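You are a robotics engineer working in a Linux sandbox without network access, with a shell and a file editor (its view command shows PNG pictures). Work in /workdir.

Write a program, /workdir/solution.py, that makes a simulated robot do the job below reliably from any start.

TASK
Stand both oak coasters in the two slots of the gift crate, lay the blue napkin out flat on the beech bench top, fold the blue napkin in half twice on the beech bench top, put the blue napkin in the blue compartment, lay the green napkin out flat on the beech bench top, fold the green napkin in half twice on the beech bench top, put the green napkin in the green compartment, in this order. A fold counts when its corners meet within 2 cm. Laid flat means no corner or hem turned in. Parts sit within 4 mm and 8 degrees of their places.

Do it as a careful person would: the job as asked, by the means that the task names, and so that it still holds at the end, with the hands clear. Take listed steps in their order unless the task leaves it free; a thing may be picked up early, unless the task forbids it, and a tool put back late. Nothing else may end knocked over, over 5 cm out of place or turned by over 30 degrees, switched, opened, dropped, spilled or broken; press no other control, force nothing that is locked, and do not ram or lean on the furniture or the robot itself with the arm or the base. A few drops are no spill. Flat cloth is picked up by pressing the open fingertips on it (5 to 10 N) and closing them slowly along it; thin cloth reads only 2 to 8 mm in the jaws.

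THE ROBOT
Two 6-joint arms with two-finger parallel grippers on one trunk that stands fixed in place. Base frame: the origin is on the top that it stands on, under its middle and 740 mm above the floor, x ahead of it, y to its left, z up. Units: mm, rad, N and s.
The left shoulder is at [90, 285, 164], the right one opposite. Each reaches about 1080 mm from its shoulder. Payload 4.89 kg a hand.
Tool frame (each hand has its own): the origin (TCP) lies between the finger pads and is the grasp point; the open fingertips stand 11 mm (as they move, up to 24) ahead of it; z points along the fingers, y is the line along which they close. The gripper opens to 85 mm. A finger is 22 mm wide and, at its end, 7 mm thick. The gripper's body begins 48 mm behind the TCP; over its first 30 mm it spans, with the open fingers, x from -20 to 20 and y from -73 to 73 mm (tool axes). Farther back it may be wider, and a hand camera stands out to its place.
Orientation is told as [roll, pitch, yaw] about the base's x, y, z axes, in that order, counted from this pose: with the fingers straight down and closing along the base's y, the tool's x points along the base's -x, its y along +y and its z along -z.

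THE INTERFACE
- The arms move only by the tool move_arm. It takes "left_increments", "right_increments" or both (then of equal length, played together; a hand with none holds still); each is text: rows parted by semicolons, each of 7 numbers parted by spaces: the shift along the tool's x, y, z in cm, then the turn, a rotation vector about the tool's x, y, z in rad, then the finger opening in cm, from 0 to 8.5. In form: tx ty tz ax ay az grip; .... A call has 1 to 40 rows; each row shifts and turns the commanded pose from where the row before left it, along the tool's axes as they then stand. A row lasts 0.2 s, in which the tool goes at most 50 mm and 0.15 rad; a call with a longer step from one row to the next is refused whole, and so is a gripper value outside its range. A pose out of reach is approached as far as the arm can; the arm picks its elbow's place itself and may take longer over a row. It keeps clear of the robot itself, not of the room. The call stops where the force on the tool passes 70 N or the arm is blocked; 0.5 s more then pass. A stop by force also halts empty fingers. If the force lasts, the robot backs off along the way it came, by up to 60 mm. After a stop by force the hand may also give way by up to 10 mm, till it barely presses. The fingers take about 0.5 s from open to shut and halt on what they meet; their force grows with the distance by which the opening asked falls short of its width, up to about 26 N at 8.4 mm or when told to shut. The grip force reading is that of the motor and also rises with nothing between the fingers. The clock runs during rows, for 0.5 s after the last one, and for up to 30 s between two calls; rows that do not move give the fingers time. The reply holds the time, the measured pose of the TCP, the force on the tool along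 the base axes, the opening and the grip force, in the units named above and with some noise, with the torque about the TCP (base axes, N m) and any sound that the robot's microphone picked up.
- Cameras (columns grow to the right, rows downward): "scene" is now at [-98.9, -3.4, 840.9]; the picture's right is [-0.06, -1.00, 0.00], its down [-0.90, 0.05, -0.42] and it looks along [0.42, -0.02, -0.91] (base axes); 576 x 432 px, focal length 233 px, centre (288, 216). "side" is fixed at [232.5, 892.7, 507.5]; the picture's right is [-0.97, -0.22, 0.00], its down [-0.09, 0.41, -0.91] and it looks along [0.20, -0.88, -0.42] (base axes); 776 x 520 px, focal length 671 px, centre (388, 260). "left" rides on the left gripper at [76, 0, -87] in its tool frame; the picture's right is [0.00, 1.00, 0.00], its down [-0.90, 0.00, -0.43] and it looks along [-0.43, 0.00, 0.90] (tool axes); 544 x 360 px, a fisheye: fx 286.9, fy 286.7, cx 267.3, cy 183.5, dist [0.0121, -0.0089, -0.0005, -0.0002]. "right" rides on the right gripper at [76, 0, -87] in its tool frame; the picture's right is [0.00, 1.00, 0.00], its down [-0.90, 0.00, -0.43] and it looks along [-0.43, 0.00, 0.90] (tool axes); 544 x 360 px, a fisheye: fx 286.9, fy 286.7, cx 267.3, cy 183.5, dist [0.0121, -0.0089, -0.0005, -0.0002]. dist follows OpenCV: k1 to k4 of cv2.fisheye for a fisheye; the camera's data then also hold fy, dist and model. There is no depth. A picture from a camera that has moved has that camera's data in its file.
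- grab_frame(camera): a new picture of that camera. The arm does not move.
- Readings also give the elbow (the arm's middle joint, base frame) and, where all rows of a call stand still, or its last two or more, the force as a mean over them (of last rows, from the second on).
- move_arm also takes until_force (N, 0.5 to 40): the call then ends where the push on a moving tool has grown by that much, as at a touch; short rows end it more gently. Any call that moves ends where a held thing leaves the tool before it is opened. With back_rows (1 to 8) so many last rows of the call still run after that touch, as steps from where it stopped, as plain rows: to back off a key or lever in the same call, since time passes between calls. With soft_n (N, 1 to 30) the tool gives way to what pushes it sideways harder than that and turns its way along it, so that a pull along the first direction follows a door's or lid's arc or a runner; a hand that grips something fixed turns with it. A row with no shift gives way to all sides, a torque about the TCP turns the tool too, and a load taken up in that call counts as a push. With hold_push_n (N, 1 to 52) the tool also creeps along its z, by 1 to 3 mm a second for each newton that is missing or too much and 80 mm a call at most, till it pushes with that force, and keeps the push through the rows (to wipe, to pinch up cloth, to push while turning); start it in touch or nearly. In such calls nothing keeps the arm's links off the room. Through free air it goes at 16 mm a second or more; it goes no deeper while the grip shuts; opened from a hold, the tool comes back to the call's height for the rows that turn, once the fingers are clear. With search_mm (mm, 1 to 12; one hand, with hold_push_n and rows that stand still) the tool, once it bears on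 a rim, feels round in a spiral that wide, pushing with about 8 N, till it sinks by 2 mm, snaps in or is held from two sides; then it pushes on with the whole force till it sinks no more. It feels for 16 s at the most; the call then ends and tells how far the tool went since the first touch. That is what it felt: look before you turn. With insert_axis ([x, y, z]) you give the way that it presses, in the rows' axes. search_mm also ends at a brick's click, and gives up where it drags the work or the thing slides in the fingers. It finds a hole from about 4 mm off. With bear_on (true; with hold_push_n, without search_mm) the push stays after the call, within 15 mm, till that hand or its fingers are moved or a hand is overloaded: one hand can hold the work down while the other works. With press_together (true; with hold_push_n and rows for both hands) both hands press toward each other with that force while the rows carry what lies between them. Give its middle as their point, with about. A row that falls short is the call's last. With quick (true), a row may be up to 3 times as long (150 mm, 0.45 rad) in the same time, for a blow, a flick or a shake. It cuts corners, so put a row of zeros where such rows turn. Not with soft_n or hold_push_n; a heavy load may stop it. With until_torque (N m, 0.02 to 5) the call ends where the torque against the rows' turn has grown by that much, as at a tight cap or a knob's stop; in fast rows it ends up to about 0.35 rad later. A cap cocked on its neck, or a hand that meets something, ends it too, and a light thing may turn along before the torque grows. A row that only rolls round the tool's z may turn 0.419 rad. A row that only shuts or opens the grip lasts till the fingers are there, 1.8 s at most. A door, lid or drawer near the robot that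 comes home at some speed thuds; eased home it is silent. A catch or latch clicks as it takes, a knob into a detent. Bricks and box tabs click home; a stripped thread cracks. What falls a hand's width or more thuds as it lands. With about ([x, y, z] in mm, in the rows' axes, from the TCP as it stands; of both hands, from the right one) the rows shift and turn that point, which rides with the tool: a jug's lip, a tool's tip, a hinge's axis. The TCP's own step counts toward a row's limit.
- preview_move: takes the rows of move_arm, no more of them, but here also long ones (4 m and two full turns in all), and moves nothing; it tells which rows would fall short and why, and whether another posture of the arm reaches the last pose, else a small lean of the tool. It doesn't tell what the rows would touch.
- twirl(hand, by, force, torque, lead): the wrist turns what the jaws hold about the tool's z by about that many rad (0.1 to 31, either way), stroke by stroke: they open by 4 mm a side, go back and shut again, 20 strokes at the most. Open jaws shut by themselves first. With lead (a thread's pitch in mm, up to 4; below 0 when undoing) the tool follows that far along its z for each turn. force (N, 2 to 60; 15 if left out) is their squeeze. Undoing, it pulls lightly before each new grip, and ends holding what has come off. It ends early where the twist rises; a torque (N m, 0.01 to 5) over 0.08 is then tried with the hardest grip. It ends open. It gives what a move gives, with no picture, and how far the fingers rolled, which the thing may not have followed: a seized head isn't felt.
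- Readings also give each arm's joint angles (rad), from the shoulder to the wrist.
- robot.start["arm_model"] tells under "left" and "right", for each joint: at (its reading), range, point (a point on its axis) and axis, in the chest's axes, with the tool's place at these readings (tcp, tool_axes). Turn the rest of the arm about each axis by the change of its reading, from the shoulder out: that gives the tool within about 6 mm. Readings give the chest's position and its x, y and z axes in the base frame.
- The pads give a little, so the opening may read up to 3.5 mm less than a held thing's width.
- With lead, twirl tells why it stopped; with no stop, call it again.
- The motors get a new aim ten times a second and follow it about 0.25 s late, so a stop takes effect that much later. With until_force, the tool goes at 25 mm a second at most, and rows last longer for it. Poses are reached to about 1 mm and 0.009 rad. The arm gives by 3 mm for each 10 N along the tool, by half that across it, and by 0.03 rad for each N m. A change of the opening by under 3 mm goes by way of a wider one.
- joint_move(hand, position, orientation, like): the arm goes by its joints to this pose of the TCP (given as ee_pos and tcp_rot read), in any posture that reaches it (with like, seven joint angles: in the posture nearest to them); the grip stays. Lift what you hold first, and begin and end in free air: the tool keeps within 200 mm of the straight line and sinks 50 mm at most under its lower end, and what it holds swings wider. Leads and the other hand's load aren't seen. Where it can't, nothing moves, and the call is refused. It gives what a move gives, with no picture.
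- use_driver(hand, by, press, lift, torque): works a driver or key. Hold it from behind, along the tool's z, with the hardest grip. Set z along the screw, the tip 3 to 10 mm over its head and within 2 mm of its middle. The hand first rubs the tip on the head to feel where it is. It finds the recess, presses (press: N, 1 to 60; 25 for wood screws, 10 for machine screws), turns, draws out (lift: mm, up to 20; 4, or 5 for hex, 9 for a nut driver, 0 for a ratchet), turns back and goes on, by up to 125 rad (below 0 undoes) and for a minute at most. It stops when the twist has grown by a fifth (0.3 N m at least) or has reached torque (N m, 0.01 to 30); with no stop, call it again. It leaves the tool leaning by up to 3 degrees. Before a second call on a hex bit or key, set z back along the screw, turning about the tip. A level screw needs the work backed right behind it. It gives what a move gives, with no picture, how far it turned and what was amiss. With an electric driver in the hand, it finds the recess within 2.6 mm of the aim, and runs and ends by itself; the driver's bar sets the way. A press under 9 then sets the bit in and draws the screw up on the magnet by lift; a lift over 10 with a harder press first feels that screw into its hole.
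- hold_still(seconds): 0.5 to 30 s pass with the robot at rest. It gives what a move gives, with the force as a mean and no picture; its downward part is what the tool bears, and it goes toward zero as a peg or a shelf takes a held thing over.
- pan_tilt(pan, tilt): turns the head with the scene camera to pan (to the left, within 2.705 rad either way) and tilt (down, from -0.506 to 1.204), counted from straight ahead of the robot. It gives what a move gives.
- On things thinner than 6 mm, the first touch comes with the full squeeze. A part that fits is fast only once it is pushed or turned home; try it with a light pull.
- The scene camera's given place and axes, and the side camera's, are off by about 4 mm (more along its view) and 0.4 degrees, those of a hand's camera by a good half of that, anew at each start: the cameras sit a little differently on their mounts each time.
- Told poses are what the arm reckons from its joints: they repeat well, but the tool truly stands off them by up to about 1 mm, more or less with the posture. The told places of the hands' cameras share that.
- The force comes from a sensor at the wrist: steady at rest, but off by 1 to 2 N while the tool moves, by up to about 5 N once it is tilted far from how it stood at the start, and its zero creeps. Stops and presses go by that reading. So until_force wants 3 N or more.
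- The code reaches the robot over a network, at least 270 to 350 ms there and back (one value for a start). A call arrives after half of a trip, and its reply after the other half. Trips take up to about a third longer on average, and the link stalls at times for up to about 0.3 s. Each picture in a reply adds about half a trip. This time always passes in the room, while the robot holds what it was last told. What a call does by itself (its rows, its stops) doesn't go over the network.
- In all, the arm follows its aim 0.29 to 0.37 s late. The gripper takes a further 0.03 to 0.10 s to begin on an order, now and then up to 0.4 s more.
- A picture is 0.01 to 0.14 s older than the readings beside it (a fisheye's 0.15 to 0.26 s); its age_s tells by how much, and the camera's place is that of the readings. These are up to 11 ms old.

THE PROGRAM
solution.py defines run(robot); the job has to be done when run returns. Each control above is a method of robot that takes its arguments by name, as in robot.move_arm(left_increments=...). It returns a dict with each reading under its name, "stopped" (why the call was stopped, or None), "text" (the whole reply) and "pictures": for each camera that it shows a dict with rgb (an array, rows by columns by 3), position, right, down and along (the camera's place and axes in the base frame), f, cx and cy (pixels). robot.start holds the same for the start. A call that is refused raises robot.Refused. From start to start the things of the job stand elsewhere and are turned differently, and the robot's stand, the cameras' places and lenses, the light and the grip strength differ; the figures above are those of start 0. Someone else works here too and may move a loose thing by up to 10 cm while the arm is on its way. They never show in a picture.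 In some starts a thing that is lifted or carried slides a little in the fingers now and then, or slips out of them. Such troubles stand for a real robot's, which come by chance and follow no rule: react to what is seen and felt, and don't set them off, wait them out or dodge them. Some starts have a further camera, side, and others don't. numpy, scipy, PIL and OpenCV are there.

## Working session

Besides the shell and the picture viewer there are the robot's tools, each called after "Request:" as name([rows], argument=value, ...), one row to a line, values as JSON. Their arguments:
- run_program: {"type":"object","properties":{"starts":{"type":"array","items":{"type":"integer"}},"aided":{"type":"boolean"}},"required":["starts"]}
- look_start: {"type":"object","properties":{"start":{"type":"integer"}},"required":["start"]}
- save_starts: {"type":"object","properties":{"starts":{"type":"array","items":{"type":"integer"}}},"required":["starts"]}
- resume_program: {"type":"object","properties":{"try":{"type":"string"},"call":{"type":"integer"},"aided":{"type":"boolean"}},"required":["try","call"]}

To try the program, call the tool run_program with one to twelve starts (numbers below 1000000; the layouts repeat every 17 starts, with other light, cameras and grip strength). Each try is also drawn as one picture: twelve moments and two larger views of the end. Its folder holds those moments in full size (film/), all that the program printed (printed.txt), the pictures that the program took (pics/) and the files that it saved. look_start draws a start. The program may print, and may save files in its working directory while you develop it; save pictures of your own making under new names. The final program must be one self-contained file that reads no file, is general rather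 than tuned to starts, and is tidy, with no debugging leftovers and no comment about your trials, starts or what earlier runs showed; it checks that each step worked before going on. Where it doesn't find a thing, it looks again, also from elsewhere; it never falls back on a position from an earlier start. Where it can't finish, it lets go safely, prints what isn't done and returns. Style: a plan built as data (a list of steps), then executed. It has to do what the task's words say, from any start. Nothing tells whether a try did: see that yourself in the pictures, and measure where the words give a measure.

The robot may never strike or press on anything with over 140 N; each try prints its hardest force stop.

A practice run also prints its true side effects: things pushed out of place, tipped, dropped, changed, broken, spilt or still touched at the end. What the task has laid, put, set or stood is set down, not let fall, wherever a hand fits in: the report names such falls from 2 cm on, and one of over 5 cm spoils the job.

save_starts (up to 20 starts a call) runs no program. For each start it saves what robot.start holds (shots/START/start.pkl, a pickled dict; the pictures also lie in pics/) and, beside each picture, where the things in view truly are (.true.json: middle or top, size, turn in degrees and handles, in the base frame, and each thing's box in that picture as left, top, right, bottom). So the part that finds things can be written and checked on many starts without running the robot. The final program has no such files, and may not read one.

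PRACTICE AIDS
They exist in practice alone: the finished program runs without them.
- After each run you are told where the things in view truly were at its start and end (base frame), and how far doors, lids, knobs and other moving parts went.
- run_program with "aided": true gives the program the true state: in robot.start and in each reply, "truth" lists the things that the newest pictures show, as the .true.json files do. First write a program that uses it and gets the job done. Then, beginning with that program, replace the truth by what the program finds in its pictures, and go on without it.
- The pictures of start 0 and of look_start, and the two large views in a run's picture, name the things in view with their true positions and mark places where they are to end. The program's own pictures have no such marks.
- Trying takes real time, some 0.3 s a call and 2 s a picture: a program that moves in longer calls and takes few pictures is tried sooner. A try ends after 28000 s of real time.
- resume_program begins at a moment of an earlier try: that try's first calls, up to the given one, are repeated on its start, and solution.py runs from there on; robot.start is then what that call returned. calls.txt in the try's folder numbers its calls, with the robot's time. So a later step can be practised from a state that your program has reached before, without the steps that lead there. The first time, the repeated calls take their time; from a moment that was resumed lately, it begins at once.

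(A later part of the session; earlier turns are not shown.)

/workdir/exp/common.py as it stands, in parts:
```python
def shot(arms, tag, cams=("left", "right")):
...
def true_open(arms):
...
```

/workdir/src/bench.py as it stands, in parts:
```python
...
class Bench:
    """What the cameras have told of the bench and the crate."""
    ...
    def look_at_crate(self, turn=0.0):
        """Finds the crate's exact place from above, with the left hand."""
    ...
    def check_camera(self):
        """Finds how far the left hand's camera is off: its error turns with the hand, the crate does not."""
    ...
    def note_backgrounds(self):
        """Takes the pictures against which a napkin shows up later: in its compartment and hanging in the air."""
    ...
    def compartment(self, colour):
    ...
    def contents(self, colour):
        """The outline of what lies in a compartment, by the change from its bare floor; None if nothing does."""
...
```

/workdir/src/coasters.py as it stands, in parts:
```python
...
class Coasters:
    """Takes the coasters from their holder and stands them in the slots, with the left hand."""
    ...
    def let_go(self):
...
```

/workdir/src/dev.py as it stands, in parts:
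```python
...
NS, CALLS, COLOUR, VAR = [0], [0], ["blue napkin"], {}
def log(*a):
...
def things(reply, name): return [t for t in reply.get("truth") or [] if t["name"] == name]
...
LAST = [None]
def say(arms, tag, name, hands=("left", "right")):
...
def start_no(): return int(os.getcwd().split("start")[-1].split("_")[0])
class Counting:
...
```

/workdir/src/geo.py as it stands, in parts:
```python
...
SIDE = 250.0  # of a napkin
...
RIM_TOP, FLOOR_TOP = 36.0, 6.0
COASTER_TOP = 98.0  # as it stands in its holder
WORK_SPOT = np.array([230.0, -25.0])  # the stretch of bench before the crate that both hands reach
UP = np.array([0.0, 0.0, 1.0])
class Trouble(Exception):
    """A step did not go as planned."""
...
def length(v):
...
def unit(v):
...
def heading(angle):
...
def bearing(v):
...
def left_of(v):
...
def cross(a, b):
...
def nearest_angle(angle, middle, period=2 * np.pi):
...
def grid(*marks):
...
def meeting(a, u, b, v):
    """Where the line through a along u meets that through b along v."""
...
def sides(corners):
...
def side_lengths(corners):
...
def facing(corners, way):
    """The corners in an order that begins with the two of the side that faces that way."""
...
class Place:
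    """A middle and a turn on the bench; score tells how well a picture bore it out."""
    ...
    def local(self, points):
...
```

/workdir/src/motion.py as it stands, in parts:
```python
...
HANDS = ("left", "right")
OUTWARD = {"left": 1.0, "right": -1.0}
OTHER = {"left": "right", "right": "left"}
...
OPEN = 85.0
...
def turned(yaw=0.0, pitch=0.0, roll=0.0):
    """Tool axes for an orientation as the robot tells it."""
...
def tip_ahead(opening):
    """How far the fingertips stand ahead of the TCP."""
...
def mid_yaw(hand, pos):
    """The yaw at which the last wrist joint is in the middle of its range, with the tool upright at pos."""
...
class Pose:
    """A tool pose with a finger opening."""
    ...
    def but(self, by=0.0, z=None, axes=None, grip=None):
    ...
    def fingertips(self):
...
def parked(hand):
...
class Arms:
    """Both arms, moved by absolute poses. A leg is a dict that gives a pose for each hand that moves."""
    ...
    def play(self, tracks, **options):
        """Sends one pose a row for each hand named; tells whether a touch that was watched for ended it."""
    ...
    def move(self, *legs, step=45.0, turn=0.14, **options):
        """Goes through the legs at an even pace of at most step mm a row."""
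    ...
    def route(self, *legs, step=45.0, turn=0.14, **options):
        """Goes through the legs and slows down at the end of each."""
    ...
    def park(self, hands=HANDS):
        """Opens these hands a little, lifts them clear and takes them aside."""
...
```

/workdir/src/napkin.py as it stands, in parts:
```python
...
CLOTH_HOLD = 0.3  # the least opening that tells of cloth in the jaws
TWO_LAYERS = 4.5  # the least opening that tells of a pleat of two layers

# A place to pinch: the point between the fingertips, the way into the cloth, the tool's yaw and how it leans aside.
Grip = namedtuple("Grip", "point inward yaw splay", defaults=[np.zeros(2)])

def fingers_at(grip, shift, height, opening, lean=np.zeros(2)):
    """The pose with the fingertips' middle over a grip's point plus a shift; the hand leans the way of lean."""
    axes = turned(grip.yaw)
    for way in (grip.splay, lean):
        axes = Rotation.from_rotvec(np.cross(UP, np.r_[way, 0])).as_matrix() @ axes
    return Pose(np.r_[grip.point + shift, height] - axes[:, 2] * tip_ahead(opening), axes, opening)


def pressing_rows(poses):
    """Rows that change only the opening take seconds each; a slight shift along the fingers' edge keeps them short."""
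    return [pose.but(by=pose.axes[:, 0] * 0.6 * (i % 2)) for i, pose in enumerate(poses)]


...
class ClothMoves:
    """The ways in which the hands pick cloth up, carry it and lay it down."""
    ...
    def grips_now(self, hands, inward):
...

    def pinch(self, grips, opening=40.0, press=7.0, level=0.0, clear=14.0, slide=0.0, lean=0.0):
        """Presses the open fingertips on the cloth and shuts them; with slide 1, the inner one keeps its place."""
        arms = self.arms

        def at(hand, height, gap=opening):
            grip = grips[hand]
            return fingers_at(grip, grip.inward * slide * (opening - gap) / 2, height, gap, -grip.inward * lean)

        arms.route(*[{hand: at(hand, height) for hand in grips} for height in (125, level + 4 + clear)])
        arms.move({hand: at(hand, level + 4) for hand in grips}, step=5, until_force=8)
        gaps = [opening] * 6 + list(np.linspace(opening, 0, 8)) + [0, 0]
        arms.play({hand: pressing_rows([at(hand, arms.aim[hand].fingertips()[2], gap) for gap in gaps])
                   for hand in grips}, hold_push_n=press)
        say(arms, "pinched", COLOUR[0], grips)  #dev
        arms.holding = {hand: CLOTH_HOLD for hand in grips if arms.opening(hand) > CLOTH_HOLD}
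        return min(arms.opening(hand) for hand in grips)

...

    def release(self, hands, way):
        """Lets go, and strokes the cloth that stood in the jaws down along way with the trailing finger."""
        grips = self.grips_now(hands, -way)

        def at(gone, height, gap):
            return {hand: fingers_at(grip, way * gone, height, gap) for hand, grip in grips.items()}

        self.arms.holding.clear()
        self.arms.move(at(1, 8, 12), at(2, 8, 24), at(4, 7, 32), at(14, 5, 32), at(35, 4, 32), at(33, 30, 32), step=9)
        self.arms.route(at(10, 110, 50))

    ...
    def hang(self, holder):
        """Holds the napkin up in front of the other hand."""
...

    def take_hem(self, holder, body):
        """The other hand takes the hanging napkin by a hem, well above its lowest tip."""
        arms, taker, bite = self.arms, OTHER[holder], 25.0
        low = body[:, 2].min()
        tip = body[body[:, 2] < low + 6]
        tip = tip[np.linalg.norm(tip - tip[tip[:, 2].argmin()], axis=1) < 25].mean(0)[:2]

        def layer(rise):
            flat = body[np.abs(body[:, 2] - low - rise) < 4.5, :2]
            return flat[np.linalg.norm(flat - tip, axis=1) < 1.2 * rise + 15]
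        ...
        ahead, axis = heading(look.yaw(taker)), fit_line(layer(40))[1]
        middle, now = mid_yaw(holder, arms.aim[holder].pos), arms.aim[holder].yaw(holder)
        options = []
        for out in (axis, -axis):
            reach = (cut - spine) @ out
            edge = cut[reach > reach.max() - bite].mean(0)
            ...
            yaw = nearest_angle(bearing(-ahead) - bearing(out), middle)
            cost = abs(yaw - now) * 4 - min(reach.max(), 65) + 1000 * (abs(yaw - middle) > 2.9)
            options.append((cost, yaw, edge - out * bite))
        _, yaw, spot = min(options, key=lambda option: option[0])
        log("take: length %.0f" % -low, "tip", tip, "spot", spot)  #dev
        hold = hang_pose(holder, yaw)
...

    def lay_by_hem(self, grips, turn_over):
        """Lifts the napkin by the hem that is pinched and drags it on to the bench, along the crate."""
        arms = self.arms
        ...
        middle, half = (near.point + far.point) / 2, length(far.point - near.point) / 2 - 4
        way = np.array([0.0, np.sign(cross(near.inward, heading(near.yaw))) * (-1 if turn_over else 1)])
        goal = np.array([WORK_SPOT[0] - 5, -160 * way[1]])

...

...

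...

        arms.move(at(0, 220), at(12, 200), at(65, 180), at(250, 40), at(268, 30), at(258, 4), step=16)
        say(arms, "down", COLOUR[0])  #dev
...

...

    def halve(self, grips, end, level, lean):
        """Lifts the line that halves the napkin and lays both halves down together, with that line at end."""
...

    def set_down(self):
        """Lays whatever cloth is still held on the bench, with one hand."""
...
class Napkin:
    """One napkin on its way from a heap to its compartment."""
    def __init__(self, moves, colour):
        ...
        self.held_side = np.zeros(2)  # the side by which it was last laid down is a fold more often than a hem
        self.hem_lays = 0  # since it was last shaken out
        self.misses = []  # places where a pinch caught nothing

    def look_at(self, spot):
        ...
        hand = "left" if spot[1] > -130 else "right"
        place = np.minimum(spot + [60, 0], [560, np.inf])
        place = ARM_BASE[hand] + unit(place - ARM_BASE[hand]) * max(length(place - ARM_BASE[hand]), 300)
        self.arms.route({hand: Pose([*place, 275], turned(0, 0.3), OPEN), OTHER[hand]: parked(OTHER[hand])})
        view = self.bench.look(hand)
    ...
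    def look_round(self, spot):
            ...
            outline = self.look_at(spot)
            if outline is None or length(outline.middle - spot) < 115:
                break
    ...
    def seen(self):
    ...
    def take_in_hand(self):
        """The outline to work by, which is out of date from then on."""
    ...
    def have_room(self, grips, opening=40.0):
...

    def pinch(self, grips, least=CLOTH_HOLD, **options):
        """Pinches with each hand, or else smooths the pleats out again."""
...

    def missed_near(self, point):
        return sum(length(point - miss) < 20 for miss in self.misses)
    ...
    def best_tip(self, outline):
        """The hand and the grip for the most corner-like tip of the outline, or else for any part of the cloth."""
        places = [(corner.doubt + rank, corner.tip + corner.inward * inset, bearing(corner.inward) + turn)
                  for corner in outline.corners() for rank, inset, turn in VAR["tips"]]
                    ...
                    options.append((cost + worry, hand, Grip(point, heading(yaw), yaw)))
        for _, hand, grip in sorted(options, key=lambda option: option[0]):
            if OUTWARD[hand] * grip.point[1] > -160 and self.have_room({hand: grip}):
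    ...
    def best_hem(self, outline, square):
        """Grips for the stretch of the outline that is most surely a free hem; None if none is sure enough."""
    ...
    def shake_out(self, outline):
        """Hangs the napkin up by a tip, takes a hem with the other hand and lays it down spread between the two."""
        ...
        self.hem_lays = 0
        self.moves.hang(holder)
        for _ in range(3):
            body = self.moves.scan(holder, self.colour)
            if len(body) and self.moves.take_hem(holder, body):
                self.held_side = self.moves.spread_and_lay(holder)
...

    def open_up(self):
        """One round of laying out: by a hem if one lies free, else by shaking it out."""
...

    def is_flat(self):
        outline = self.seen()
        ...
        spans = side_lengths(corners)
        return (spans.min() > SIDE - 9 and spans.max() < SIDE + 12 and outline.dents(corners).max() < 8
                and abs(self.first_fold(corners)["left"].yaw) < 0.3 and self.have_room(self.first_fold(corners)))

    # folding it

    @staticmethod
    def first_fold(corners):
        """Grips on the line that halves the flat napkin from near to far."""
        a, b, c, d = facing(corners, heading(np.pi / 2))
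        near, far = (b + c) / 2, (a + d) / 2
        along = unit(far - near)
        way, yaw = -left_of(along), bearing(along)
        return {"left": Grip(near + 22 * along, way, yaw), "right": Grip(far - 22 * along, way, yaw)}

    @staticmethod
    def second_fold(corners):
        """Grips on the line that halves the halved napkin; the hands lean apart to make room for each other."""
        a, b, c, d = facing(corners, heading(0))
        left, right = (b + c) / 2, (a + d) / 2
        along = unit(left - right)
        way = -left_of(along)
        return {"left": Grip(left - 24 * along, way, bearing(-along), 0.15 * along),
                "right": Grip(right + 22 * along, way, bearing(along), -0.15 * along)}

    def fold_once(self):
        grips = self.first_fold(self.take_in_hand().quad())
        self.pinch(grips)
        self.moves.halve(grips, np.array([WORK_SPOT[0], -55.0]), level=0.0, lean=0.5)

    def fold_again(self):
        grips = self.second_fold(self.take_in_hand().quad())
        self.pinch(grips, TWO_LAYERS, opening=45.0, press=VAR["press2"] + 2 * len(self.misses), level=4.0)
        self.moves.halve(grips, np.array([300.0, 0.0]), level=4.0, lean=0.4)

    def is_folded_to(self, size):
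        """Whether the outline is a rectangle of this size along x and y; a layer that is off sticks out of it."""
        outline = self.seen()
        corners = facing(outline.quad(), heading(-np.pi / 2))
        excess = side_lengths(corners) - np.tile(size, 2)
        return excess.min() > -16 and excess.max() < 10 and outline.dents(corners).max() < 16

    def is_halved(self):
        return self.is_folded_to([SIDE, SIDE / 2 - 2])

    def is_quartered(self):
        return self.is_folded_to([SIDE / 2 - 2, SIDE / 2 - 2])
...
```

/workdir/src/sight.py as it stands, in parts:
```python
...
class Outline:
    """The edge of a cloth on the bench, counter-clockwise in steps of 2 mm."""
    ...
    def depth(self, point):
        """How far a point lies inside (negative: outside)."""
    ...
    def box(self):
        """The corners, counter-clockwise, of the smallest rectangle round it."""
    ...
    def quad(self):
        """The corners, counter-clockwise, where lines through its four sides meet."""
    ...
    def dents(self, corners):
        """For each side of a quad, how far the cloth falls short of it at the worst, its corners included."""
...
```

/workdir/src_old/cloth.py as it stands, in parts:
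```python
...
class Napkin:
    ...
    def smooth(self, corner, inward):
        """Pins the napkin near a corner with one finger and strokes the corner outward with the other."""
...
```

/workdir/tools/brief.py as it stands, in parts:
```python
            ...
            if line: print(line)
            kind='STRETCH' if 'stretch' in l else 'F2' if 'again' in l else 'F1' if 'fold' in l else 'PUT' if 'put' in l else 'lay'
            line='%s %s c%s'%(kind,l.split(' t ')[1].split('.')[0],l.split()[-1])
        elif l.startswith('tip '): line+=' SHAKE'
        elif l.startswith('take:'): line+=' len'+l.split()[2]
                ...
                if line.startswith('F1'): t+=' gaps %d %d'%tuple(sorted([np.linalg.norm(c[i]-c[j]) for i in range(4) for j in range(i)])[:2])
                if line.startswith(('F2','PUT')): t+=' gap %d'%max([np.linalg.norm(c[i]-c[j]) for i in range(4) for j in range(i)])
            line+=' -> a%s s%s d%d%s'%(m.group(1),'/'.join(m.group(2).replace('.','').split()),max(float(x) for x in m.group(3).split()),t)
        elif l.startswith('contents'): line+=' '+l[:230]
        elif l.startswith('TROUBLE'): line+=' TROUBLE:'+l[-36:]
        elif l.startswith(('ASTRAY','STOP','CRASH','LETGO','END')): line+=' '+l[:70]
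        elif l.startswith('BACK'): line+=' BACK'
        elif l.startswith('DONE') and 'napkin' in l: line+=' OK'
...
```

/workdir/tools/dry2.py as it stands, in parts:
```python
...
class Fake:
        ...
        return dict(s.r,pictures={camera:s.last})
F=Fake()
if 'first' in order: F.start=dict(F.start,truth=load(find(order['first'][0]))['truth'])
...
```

View /workdir/view/a.png

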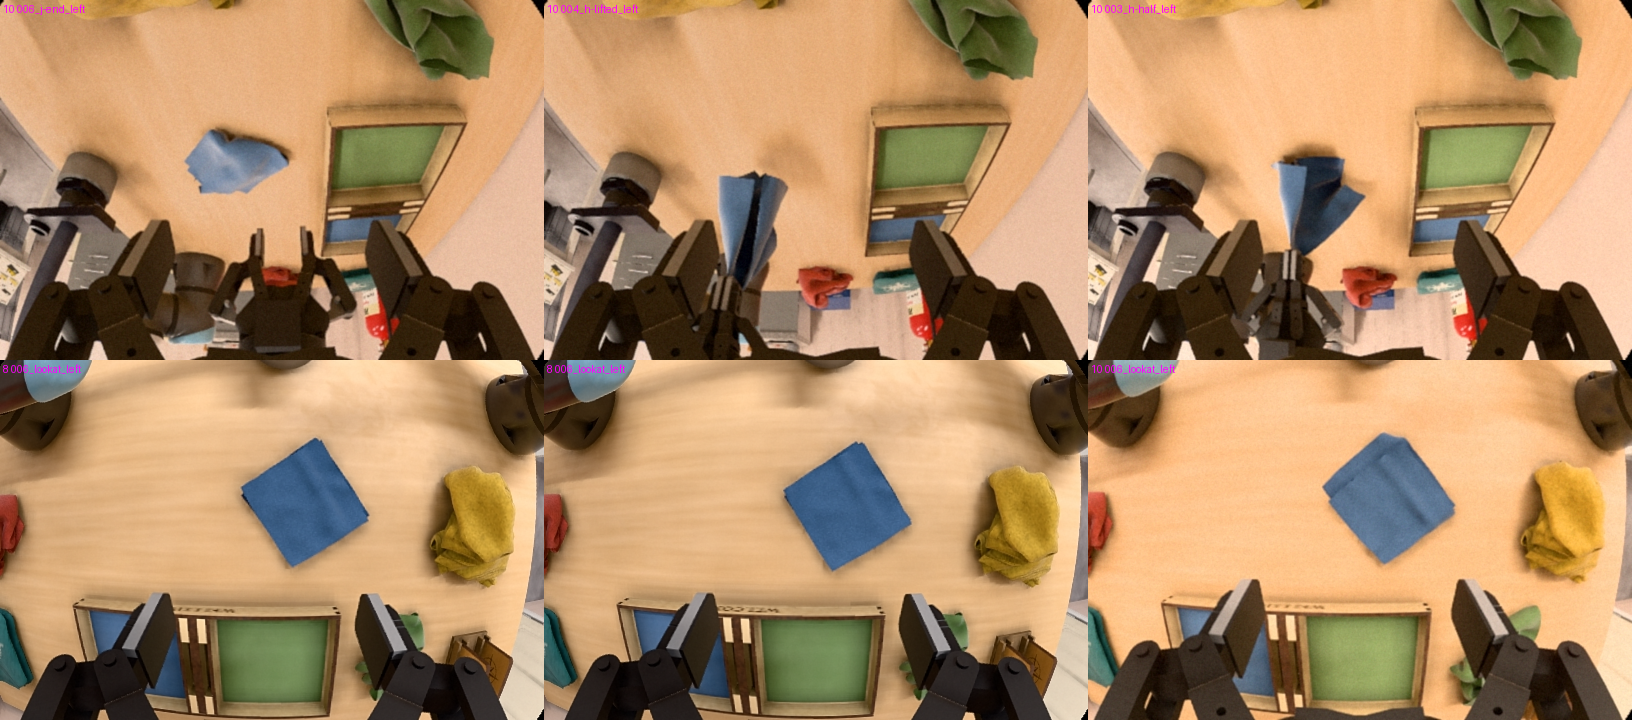

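```bash
cd /workdir && cp src/napkin.py src_old/napkin_017.py && python3 - <<'EOF'
import re
s=open('src/napkin.py').read()
def sub(old,new,count=1):
    global s
    assert old in s, old[:60]
    s=s.replace(old,new,count)
def cut(a,b,new):
    global s
    i=s.index(a); j=s.index(b,i) if b else len(s)
    s=s[:i]+new+s[j:]

sub("TWO_LAYERS = 4.5  # the least opening that tells of a pleat of two layers\n","DIAMOND = 160.0  # how far a napkin that is folded twice hangs below the fingers that hold its centre\n")
cut("def fingers_at","def pressing_rows",'''def fingers_at(grip, shift, height, opening, lean=np.zeros(2)):
    """The pose with the fingertips over a grip's point plus a shift, their lowest edge at height, leaning that way."""
    axes = turned(grip.yaw)
    for way in (grip.splay, lean):
        axes = Rotation.from_rotvec(np.cross(UP, np.r_[way, 0])).as_matrix() @ axes
    height += np.abs(axes[2, :2]) @ [11, opening / 2 + 7]
    return Pose(np.r_[grip.point + shift, height] - axes[:, 2] * tip_ahead(opening), axes, opening)


''')
cut("    def pinch(self, grips, opening=40.0","    def release",'''    def press_through(self, legs, press):
        """Goes through the legs, a row each, with the fingertips pressed on the bench."""
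        self.arms.play({hand: pressing_rows([leg[hand] for leg in legs]) for hand in legs[0]}, hold_push_n=press)

    def pinch(self, grips, opening=40.0, press=7.0, level=0.0, clear=14.0, slide=0.0, lean=0.0):
        """Presses the open fingertips on the cloth and shuts them; with slide 1, the inner one keeps its place."""
        arms = self.arms

        def at(height, gap=opening):
            return {hand: fingers_at(grip, grip.inward * slide * (opening - gap) / 2, height, gap, -grip.inward * lean)
                    for hand, grip in grips.items()}

        arms.route(at(125), at(level + 4 + clear))
        arms.move(at(level + 4), step=5, until_force=8)
        short = max(arms.aim[hand].pos[2] - pose.pos[2] for hand, pose in at(level + 4).items())
        gaps = [opening] * 7 + list(np.linspace(opening, 0, 9)) + [0, 0]
        self.press_through([at(level + 4 + short, gap) for gap in gaps], press)
        say(arms, "pinched", COLOUR[0], grips)  #dev
        arms.holding = {hand: CLOTH_HOLD for hand in grips if arms.opening(hand) > CLOTH_HOLD}
        return len(arms.holding) == len(grips)

    def unpinch(self, grips, opening=44.0, slide=0.0):
        """Presses the fingertips on the bench and opens them, which draws the pleat flat."""
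        arms = self.arms
        arms.holding.clear()
        gaps = [0] * 5 + list(np.linspace(0, opening, 12)) + [opening] * 2
        self.press_through([{hand: fingers_at(grip, -grip.inward * slide * gap / 2, 4, gap)
                             for hand, grip in grips.items()} for gap in gaps], 4)
        self.lift_off(grips)

    def lift_off(self, hands):
        aim = self.arms.aim
        self.arms.move({hand: aim[hand].but(by=15 * UP) for hand in hands}, step=5)
        self.arms.route({hand: aim[hand].but(z=130) for hand in hands})

    def stretch(self, left, right):
        """Presses a hand on each of two opposite hems and draws them apart till the cloth between lies smooth."""
        out, slack = unit(left - right), max(SIDE - length(left - right), 0)
        grips = {"left": Grip(left - 4 * out, -out, bearing(-out)), "right": Grip(right + 4 * out, out, bearing(out))}

        def at(gone, height):
            return {hand: fingers_at(grip, -grip.inward * gone, height, 50) for hand, grip in grips.items()}

        self.arms.route(at(0, 110), at(0, 25))
        self.arms.move(at(0, 4), step=7)
        self.press_through([at(part * (slack / 2 + 5), 4) for part in np.clip(np.arange(-5, 10) / 7, 0, 1)], 5)
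        self.lift_off(HANDS)

''')
sub('''    def take_hem(self, holder, body):
        """The other hand takes the hanging napkin by a hem, well above its lowest tip."""''','''    def take_hem(self, holder, body, face):
        """The other hand takes the hanging napkin by a hem, on the side that brings this face of it underneath."""''')
sub("cost = abs(yaw - now) * 4 - min(reach.max(), 65) + 1000 * (abs(yaw - middle) > 2.9)",
    "cost = abs(yaw - now) * 4 - min(reach.max(), 65) - 100 * OUTWARD[taker] * cross(out, face)\n            cost += 1000 * (abs(yaw - middle) > 2.9)")
sub('''        log("take: length %.0f" % -low, "tip", tip, "spot", spot)  #dev''','''        log("take: length %.0f" % -low, "tip", tip, "spot", spot, "costs", [round(o[0]) for o in options], "cross %.2f" % cross(axis, face))  #dev''')
sub("def lay_by_hem(self, grips, turn_over):","def lay_by_hem(self, grips):")
sub("np.sign(cross(near.inward, heading(near.yaw))) * (-1 if turn_over else 1)","np.sign(cross(near.inward, heading(near.yaw)))")
sub("-160 * way[1]])","-165 * way[1]])")
cut("        arms.move(at(0, 220), at(12, 200)","    def halve",'''        arms.move(at(0, 223), at(30, 203), at(110, 173), at(280, 40), at(298, 30), at(288, 4), step=16)
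        say(arms, "down", COLOUR[0])  #dev
        self.unpinch(self.grips_now(HANDS, -way), slide=1.0)
        return way

    def drape(self, grips, path, level, lean):
        """Lays what hangs from the grips down along a path of (way gone, height, share of the lean); lets go."""
        def at(gone, height, share=1.0, gap=0.0):
            return {hand: fingers_at(grip, grip.inward * gone, level + height, gap, grip.inward * lean * share)
                    for hand, grip in grips.items()}

        self.arms.route(at(*path[0]), step=20)
        say(self.arms, "lifted", COLOUR[0], grips)  #dev
        self.arms.move(*[at(*point) for point in path[1:]], at(0, 4.5), step=12)
        say(self.arms, "down", COLOUR[0], grips)  #dev
        self.arms.holding.clear()
        self.arms.move(at(1, 4, gap=12), at(3, 4, gap=24), at(3 + 40 * lean, 30, gap=28), step=8)
        self.arms.route(at(3 + 55 * lean, 125, 0, 40))

''')
cut("    def halve","    def set_down",'''    def halve(self, grips, end):
        """Lifts the line that halves the napkin and lays both halves down together, with that line at end."""
        self.arms.route({hand: fingers_at(grip, 0, 135, 0) for hand, grip in grips.items()}, step=20)
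        ends = {hand: grip._replace(point=grip.point + grip.inward * ((end - grip.point) @ grip.inward))
                for hand, grip in grips.items()}
        self.drape(ends, [(-150, 140, 0), (-140, 118, 0), (-100, 97, 0.33), (-30, 27, 1)], 0.0, 0.5)

    def hang_by_centre(self, grips):
        """Lifts the line that halves the halved napkin and tips it till all corners hang below the right hand."""
        arms, holder, guide = self.arms, grips["right"], grips["left"]
        along, span = unit(guide.point - holder.point), length(guide.point - holder.point) - VAR["slack"]

        def at(part, gap=0.0):
            tip = VAR["tip"] * part ** VAR["power"]
            shift, height = along * 105 * np.sin(tip), 3 + 112 * part
            return {"left": fingers_at(guide, shift, height - 11 * np.sin(tip), gap, along * tip),
                    "right": fingers_at(holder._replace(point=guide.point), shift - along * span * np.cos(tip),
                                        height + span * np.sin(tip), 0, along * tip)}

        arms.move(*[at(part) for part in np.linspace(0.1, 1, 10)], step=14)
        say(arms, "tipped", COLOUR[0])  #dev
        if VAR["shots"]: shot(arms, "g-tipped", ["left"])  #dev
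        del arms.holding["left"]
        loose = at(1, 26)["left"]
        arms.move({"left": loose}, {"left": loose.but(by=-50 * loose.axes[:, 2])}, step=10)
        hanging = holder._replace(splay=holder.splay + along * np.pi / 4)
        arms.route({"left": parked("left"), "right": fingers_at(hanging, along * 90, DIAMOND + 25, 0)}, step=25)
        return hanging

    def lay_diamond(self, hand, end, level, run_up, lean):
        """Draws the corners that hang from the hand on to a surface and lays the napkin's centre down at end."""
        path = [(-run_up - 12, DIAMOND + 40, 0), (-run_up, DIAMOND + 4, 0), (-run_up + 42, DIAMOND - 16, 0),
                (-100, 118, 0.33), (-25, 35, 1)]
        self.drape({hand: end}, path, level + 4, lean)

''')
sub('''        self.hem_lays = 0  # since it was last shaken out
''','''        self.hem_lays = 0  # since it was last shaken out
        self.stretched = False  # since it was last laid down
''')
sub("np.minimum(spot + [60, 0], [560, np.inf])","np.minimum(spot + [42, 0], [560, np.inf])")
sub("Pose([*place, 275], turned(0, 0.3), OPEN)","Pose([*place, 300], turned(0, 0.15), OPEN)")
sub("length(outline.middle - spot) < 115","length(outline.middle - spot) < 50")
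cut("    def pinch(self, grips, least","    def missed_near",'''    def pinch(self, grips, **options):
        """Pinches with each hand, or else smooths the pleats out again."""
        if not self.moves.pinch(grips, **options):
            self.misses += [grip.point for grip in grips.values()]
            self.moves.unpinch(grips)
            raise Trouble("the pinch did not catch the cloth")
        self.handled, self.stretched, self.misses = True, False, []

''')
cut("        places = [(corner.doubt + rank","        for _, hand, grip in sorted(options",'''        places = [(corner.doubt + rank, corner.tip + corner.inward * inset, corner.inward, bearing(corner.inward) + turn)
                  for corner in outline.corners() for rank, inset, turn in ((0, 16, np.pi / 2), (0.7, 22, 0))]
        inside = grid(*[np.arange(low, high, 15.0) for low, high in zip(outline.points.min(0), outline.points.max(0))])
        places += [(30 - outline.depth(point) / 5, point, unit(outline.middle - point), self.bench.crate.yaw + turn)
                   for point in inside.reshape(-1, 2) if outline.depth(point) > 6 for turn in (0, np.pi / 2)]
        options = []
        for cost, point, inward, across in places:
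            for hand in HANDS:
                middle = mid_yaw(hand, point)
                for yaw in nearest_angle(across + np.array([0, np.pi]), middle):
                    worry = 10 * self.missed_near(point) + abs(yaw - middle) / 20 - OUTWARD[hand] * point[1] / 1000
                    options.append((cost + worry, hand, Grip(point, inward, yaw)))
''')
sub('''        self.moves.hang(holder)
''','''        self.moves.hang(holder)
        upper_face = heading(bearing(grip.inward) - grip.yaw)
''')
sub("self.moves.take_hem(holder, body):","self.moves.take_hem(holder, body, upper_face):")
cut("    def open_up","    def is_flat",'''    def smooth(self, corners):
        far_left, near_left, near_right, far_right = facing(corners, heading(np.pi / 2))
        self.stretched = True
        for part in (0.16, 0.84):
            self.moves.stretch(near_left + (far_left - near_left) * part, near_right + (far_right - near_right) * part)

    def open_up(self):
        """One round of laying out: smoothing it, laying it by a hem if one lies free, or else shaking it out."""
        outline = self.take_in_hand()
        corners = outline.quad()
        spans = side_lengths(corners)
        square = outline.area > 0.76 * SIDE ** 2 and spans.min() > SIDE - 65 and spans.max() < SIDE + 20
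        if square and self.hem_lays and not self.stretched and self.is_squarely_placed(corners):
            log("SMOOTH")  #dev
            return self.smooth(corners)
        grips = self.best_hem(outline, square) if self.hem_lays < 3 else None
        if grips is None:
            return self.shake_out(outline)
        self.pinch(grips)
        self.hem_lays += 1
        self.held_side = self.moves.lay_by_hem(grips)

    def is_squarely_placed(self, corners):
        grips = self.first_fold(corners)
        return abs(grips["left"].yaw) < 0.3 and abs(corners.mean(0)[1]) < 90 and self.have_room(grips)

''')
cut("        return (spans.min() > SIDE - 9","    # folding it",'''        return (self.stretched and spans.min() > SIDE - 13 and spans.max() < SIDE + 12
                and outline.dents(corners).max() < 8 and self.is_squarely_placed(corners))

''')
cut("    @staticmethod\n    def second_fold",None,'''    @staticmethod
    def second_fold(corners):
        """Grips on the line that halves the halved napkin; the right hand, at its folded edge, leans outward."""
        far_right, far_left, near_left, near_right = facing(corners, heading(0))
        open_end, centre = (far_left + near_left) / 2, (far_right + near_right) / 2
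        centre += 0.7 * (meeting(open_end, left_of(far_left - near_left), far_right, near_right - far_right) - centre)
        along = unit(open_end - centre)
        way = -left_of(along)
        return {"left": Grip(open_end - 22 * along - VAR["bias"] * way, way, bearing(-along)),
                "right": Grip(centre + 19 * along - VAR["bias"] * way, way, bearing(along), -0.5 * along)}

    def fold_once(self):
        grips = self.first_fold(self.take_in_hand().quad())
        self.pinch(grips)
        self.moves.halve(grips, np.array([WORK_SPOT[0], -55.0]))

    def fold_again(self):
        grips = self.second_fold(self.take_in_hand().quad())
        self.pinch(grips, press=4.0, opening=VAR["open2"])
        hanging = self.moves.hang_by_centre(grips)
        if VAR["shots"]: peek(self.arms, "right", "h-hanging")  #dev
        self.moves.lay_diamond("right", hanging._replace(point=np.array([325.0, 0.0])), 0.0, 190.0, VAR["lean"])

    def pick_up_by_centre(self, hand):
        """Takes the folded napkin by the corner where both folds meet, which lies farthest from the robot."""
        corners = self.take_in_hand().quad()
        centre = corners[corners[:, 0].argmax()]
        inward, bite, opening = unit(corners.mean(0) - centre), VAR["bite"], VAR["bite"] + 16
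        grip = Grip(centre + (bite - opening / 2) * inward, inward, bearing(inward) + OUTWARD[hand] * np.pi / 2)
        self.arms.route({OTHER[hand]: parked(OTHER[hand])})
        self.pinch({hand: grip}, opening=opening, press=VAR["press3"], level=-1.0, clear=25.0, slide=1.0, lean=VAR["scoop"])
        if VAR["shots"]: shot(self.arms, "k-regrip", [hand])  #dev
        self.arms.move(*[{hand: fingers_at(grip, inward * back, height, 0)}
                         for back, height in ((20, 30), (60, 110), (130, DIAMOND + 25))], step=16)
        return grip._replace(inward=-inward)

    def even_out(self):
        """Lets the corners hang below the centre once more, where they draw level with each other."""
        grip = self.pick_up_by_centre("right")
        if VAR["shots"]: peek(self.arms, "right", "l-rehung")  #dev
        self.moves.lay_diamond("right", Grip(np.array([325.0, 0.0]), heading(0), np.pi / 2), 0.0, 190.0, VAR["lean"])

    def is_halved(self):
        outline = self.seen()
        corners = facing(outline.quad(), heading(-np.pi / 2))
        excess = side_lengths(corners) - np.tile([SIDE, SIDE / 2 - 2], 2)
        return excess.min() > -10 and excess.max() < 11 and outline.dents(corners).max() < 12

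    def is_quartered(self):
        outline = self.seen()
        corners = outline.quad()
        excess = side_lengths(corners) - SIDE / 2
        return excess.min() > -8 and excess.max() < 10 and outline.dents(corners).max() < 10

    # putting it away

    def stow(self):
        """Lays the folded napkin into its compartment along the diagonal, its corners first."""
        hand, home = self.side, self.bench.compartment(self.colour)
        way = heading(home.yaw - OUTWARD[hand] * np.pi / 4)
        end = Grip(home.middle + VAR["end"] * way, way, bearing(way) - OUTWARD[hand] * np.pi / 2)
        self.pick_up_by_centre(hand)
        self.arms.route({hand: self.arms.aim[hand].but(z=DIAMOND + 90)},
                        {hand: fingers_at(end, -180 * way, DIAMOND + 65, 0)}, step=30)
        self.moves.lay_diamond(hand, end, FLOOR_TOP, 168.0, 0.15)

    def is_stowed(self):
        """Whether it lies in its compartment, still as small as a napkin that is folded twice."""
        self.bench.look_at_crate()
        self.outline, contents = None, self.bench.contents(self.colour)
        if contents: say(self.arms, "contents area %.0f box %s at %s" % (contents.area, side_lengths(contents.box()).round(), self.bench.compartment(self.colour).local(contents.middle).round()), COLOUR[0], [])  #dev
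        return contents is not None and contents.area > 6000 and side_lengths(contents.box()).max() < 175
''')
open('src/napkin.py','w').write(s)
g=open('src/geo.py').read().replace("WORK_SPOT = np.array([230.0, -25.0])","WORK_SPOT = np.array([230.0, 0.0])"); open('src/geo.py','w').write(g)
EOF
cat >> exp/common.py <<'EOF'
def peek(arms, holder, tag):
    other = OTHER[holder]; s = OUTWARD[other]; p = arms.aim[holder].fingertips()
    arms.route({other: Pose([p[0] + 70, p[1] + 170 * s, 200], turned(-1.9 * s, -0.6), OPEN)})
    shot(arms, tag, [other])
    arms.route({other: parked(other)})
def gap_now(arms):
    t = things(LAST[0], COLOUR[0])
    if not t: return -1
    c = np.array(t[0]["own_corners"], float); return max(length(p - q) for p in c for q in c)
EOF
cat > exp/e40.py <<'EOF'
def run(robot):
    st = start_no(); robot = Counting(robot)
    arms = Arms(robot); bench = Bench(arms); moves = ClothMoves(bench); coasters = Coasters(bench)
    def act(nap, text, f, look=True):
        log("ACT", text, "napkin t", arms.reply["t"], "call", CALLS[0]); ok = True
        try: f()
        except (Trouble, robot.Refused) as e:
            log("TROUBLE", e); let_go(arms, coasters, moves); ok = False
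        nap.outline = None
        if look: nap.seen()
        return ok
    try:
        bench.check_camera(); bench.note_backgrounds()
        for n, colour in enumerate(("blue", "green")):
            k = st + n
            VAR.update(shots=True, slack=2, bias=3, end=72.0, press3=4.0, open2=[40.0, 34.0][k // 4 % 2])
            VAR.update([dict(tip=0.7, power=1.0), dict(tip=0.7, power=2.0), dict(tip=0.45, power=2.0), dict(tip=0.7, power=3.0)][k % 4])
            VAR.update([dict(lean=0.0, bite=20, scoop=0.2), dict(lean=-0.35, bite=22, scoop=0.15), dict(lean=0.3, bite=16, scoop=0.3)][k % 3])
            log("VAR", colour, VAR)
            nap = Napkin(moves, colour); nap.seen()
            for i in range(7):
                act(nap, "lay", nap.open_up)
                if nap.is_flat(): log("DONE napkin"); break
            if true_open(arms) > 0.9:
                act(nap, "fold", nap.fold_once)
                if 0.44 < true_open(arms) < 0.56:
                    act(nap, "fold again", nap.fold_again)
                    if 0.2 < true_open(arms) < 0.33:
                        act(nap, "even", nap.even_out)
                    if 0.2 < true_open(arms) < 0.33:
                        act(nap, "put", nap.stow, False); nap.is_stowed()
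                        continue
            if n == 0:   # out of the way
                hand, grip = nap.best_tip(nap.take_in_hand()); arms.park(); nap.pinch({hand: grip}, level=2.0, clear=40.0)
                arms.route({hand: arms.aim[hand].but(z=380)}); q = bench.crate.at([20, -290])
                arms.route({hand: Pose([*q, 380], turned(0), 0), OTHER[hand]: parked(OTHER[hand]).but(by=[-60, 150 * OUTWARD[OTHER[hand]], 0])}, {hand: Pose([*q, 70], turned(0), 0)}); arms.holding.clear(); arms.park()
    except Exception: log("CRASH", traceback.format_exc()[-900:]); print("crash")
EOF
python3 - <<'EOF'
p='/workdir/tools/brief.py'; s=open(p).read()
s=s.replace("'F1' if 'fold' in l else","'EVEN' if 'even' in l else 'F1' if 'fold' in l else")
s=s.replace("line.startswith(('F2','PUT'))","line.startswith(('F2','PUT','EVEN'))")
s=s.replace("        elif l.startswith('tip '):","        elif l.startswith('VAR'):\n            if line: print(line)\n            line=l.replace(\"'\",'').replace(': ','=').replace('shots=True, ','')\n        elif l.startswith('SMOOTH'): line+=' SMOOTH'\n        elif l.startswith('tip '):")
s=s.replace("elif l.startswith('contents'): line+=' '+l[:230]","""elif l.startswith('contents'):
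            import numpy as np
            tr=eval(l.split('TRUE ')[1]); line+=' '+l.split(' t ')[0][9:]
            if tr: c=np.array(tr[0][0]); line+=' T %.2f top%d %s gap %d'%(tr[0][1],tr[0][2],c.tolist(),max([np.linalg.norm(c[i]-c[j]) for i in range(4) for j in range(i)]))""")
open(p,'w').write(s)
EOF
python3 tools/build.py exp/e40.py && ls runs/018_start8/snaps | grep png | tr '\n' ' '
```

```text
built 1515 lines
001_searchcrate_scene.png 002_lookatcrate_left.png 003_lookatcrate_left.png 004_lookatcrate_left.png 005_notebackgrounds_left.png 006_notebackgrounds_right.png 007_lookat_right.png 008_scan_left.png 009_scan_left.png 010_scan_left.png 011_scan_left.png 012_scan_left.png 013_scan_left.png 014_lookat_left.png 015_a-pinched_left.png 016_a-pinched_right.png 017_b-hanging_left.png 018_b-hanging_right.png 019_c-down_left.png 020_c-down_right.png 021_d-opened_left.png 022_d-opened_right.png 023_e-lifted_left.png 024_e-lifted_right.png 025_lookat_left.png 026_lookat_left.png 027_lookat_left.png 028_f-pinched2_left.png 029_f-pinched2_right.png 030_lookat_left.png 031_lookatcrate_left.png 
```

```bash
cd /workdir && cat > tools/dry3.py <<'EOF'
import sys,os,re
# dry3.py [crate y]: runs each napkin action on a fake robot with made-up outlines; tells rows that are out of reach
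src=open('/workdir/tools/dry2.py').read()
cy=float(sys.argv[1]) if len(sys.argv)>1 else 25.0
sys.argv=['x','8','018_start8']
exec(src[:src.index("F=Fake()")])
F=Fake(); S.shot=lambda *a,**k:None
S.VAR.update(shots=True, slack=2, bias=3, end=72.0, press3=4.0, open2=40., tip=0.7, power=1.0, lean=-0.35, bite=20, scoop=0.3)
exec(os.environ.get('V',''))
arms=S.Arms(F); bench=S.Bench(arms); moves=S.ClothMoves(bench); bench.crate=S.Place([475,cy],0)
def rect(mid,size,yaw=0):
    c=S.Place(mid,yaw).at(np.array([[1,1],[-1,1],[-1,-1],[1,-1]])*np.array(size)/2)
    return S.Outline(np.vstack([np.linspace(a,b,100)[:-1] for a,b in S.sides(c)]))
look=lambda: arms.route({"left":S.Pose([272,0,300],S.turned(0,0.15),85),"right":S.parked("right")})
exec(open(os.environ.get('CASES','/workdir/tools/cases.py')).read())
EOF
cat > tools/cases.py <<'EOF'
for colour in ("blue","green"):
    nap=S.Napkin(moves,colour)
    def do(name,o,f):
        look(); t=F.r['t']; nap.outline=o; print('--',colour,name); f(); print('   %.0f s'%(F.r['t']-t))
    if colour=="blue":
        for y in (30,-30):
            nap.hem_lays=0; nap.held_side=np.array([0,-np.sign(y)]); do('hem',rect([228,y],[245,235]),nap.open_up)
            do('smooth',rect([228,y],[245,235]),nap.open_up)
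            do('f1',rect([228,y],[248,248],0.1),nap.fold_once)
        do('f2',rect([228,8],[250,123],0.1),nap.fold_again)
        do('even',rect([250,8],[125,125],0.9),nap.even_out)
    do('stow',rect([250,8],[125,125],0.7),nap.stow)
EOF
python3 tools/dry3.py 25; python3 tools/dry3.py -125 | tail -n 7
```

```text
-- blue hem
   33 s
-- blue smooth
   24 s
-- blue f1
   23 s
-- blue hem
   32 s
-- blue smooth
   24 s
-- blue f1
   24 s
-- blue f2
   39 s
-- blue even
   34 s
-- blue stow
   31 s
-- green stow
   32 s
   39 s
-- blue even
   34 s
-- blue stow
   32 s
-- green stow
   31 s
```

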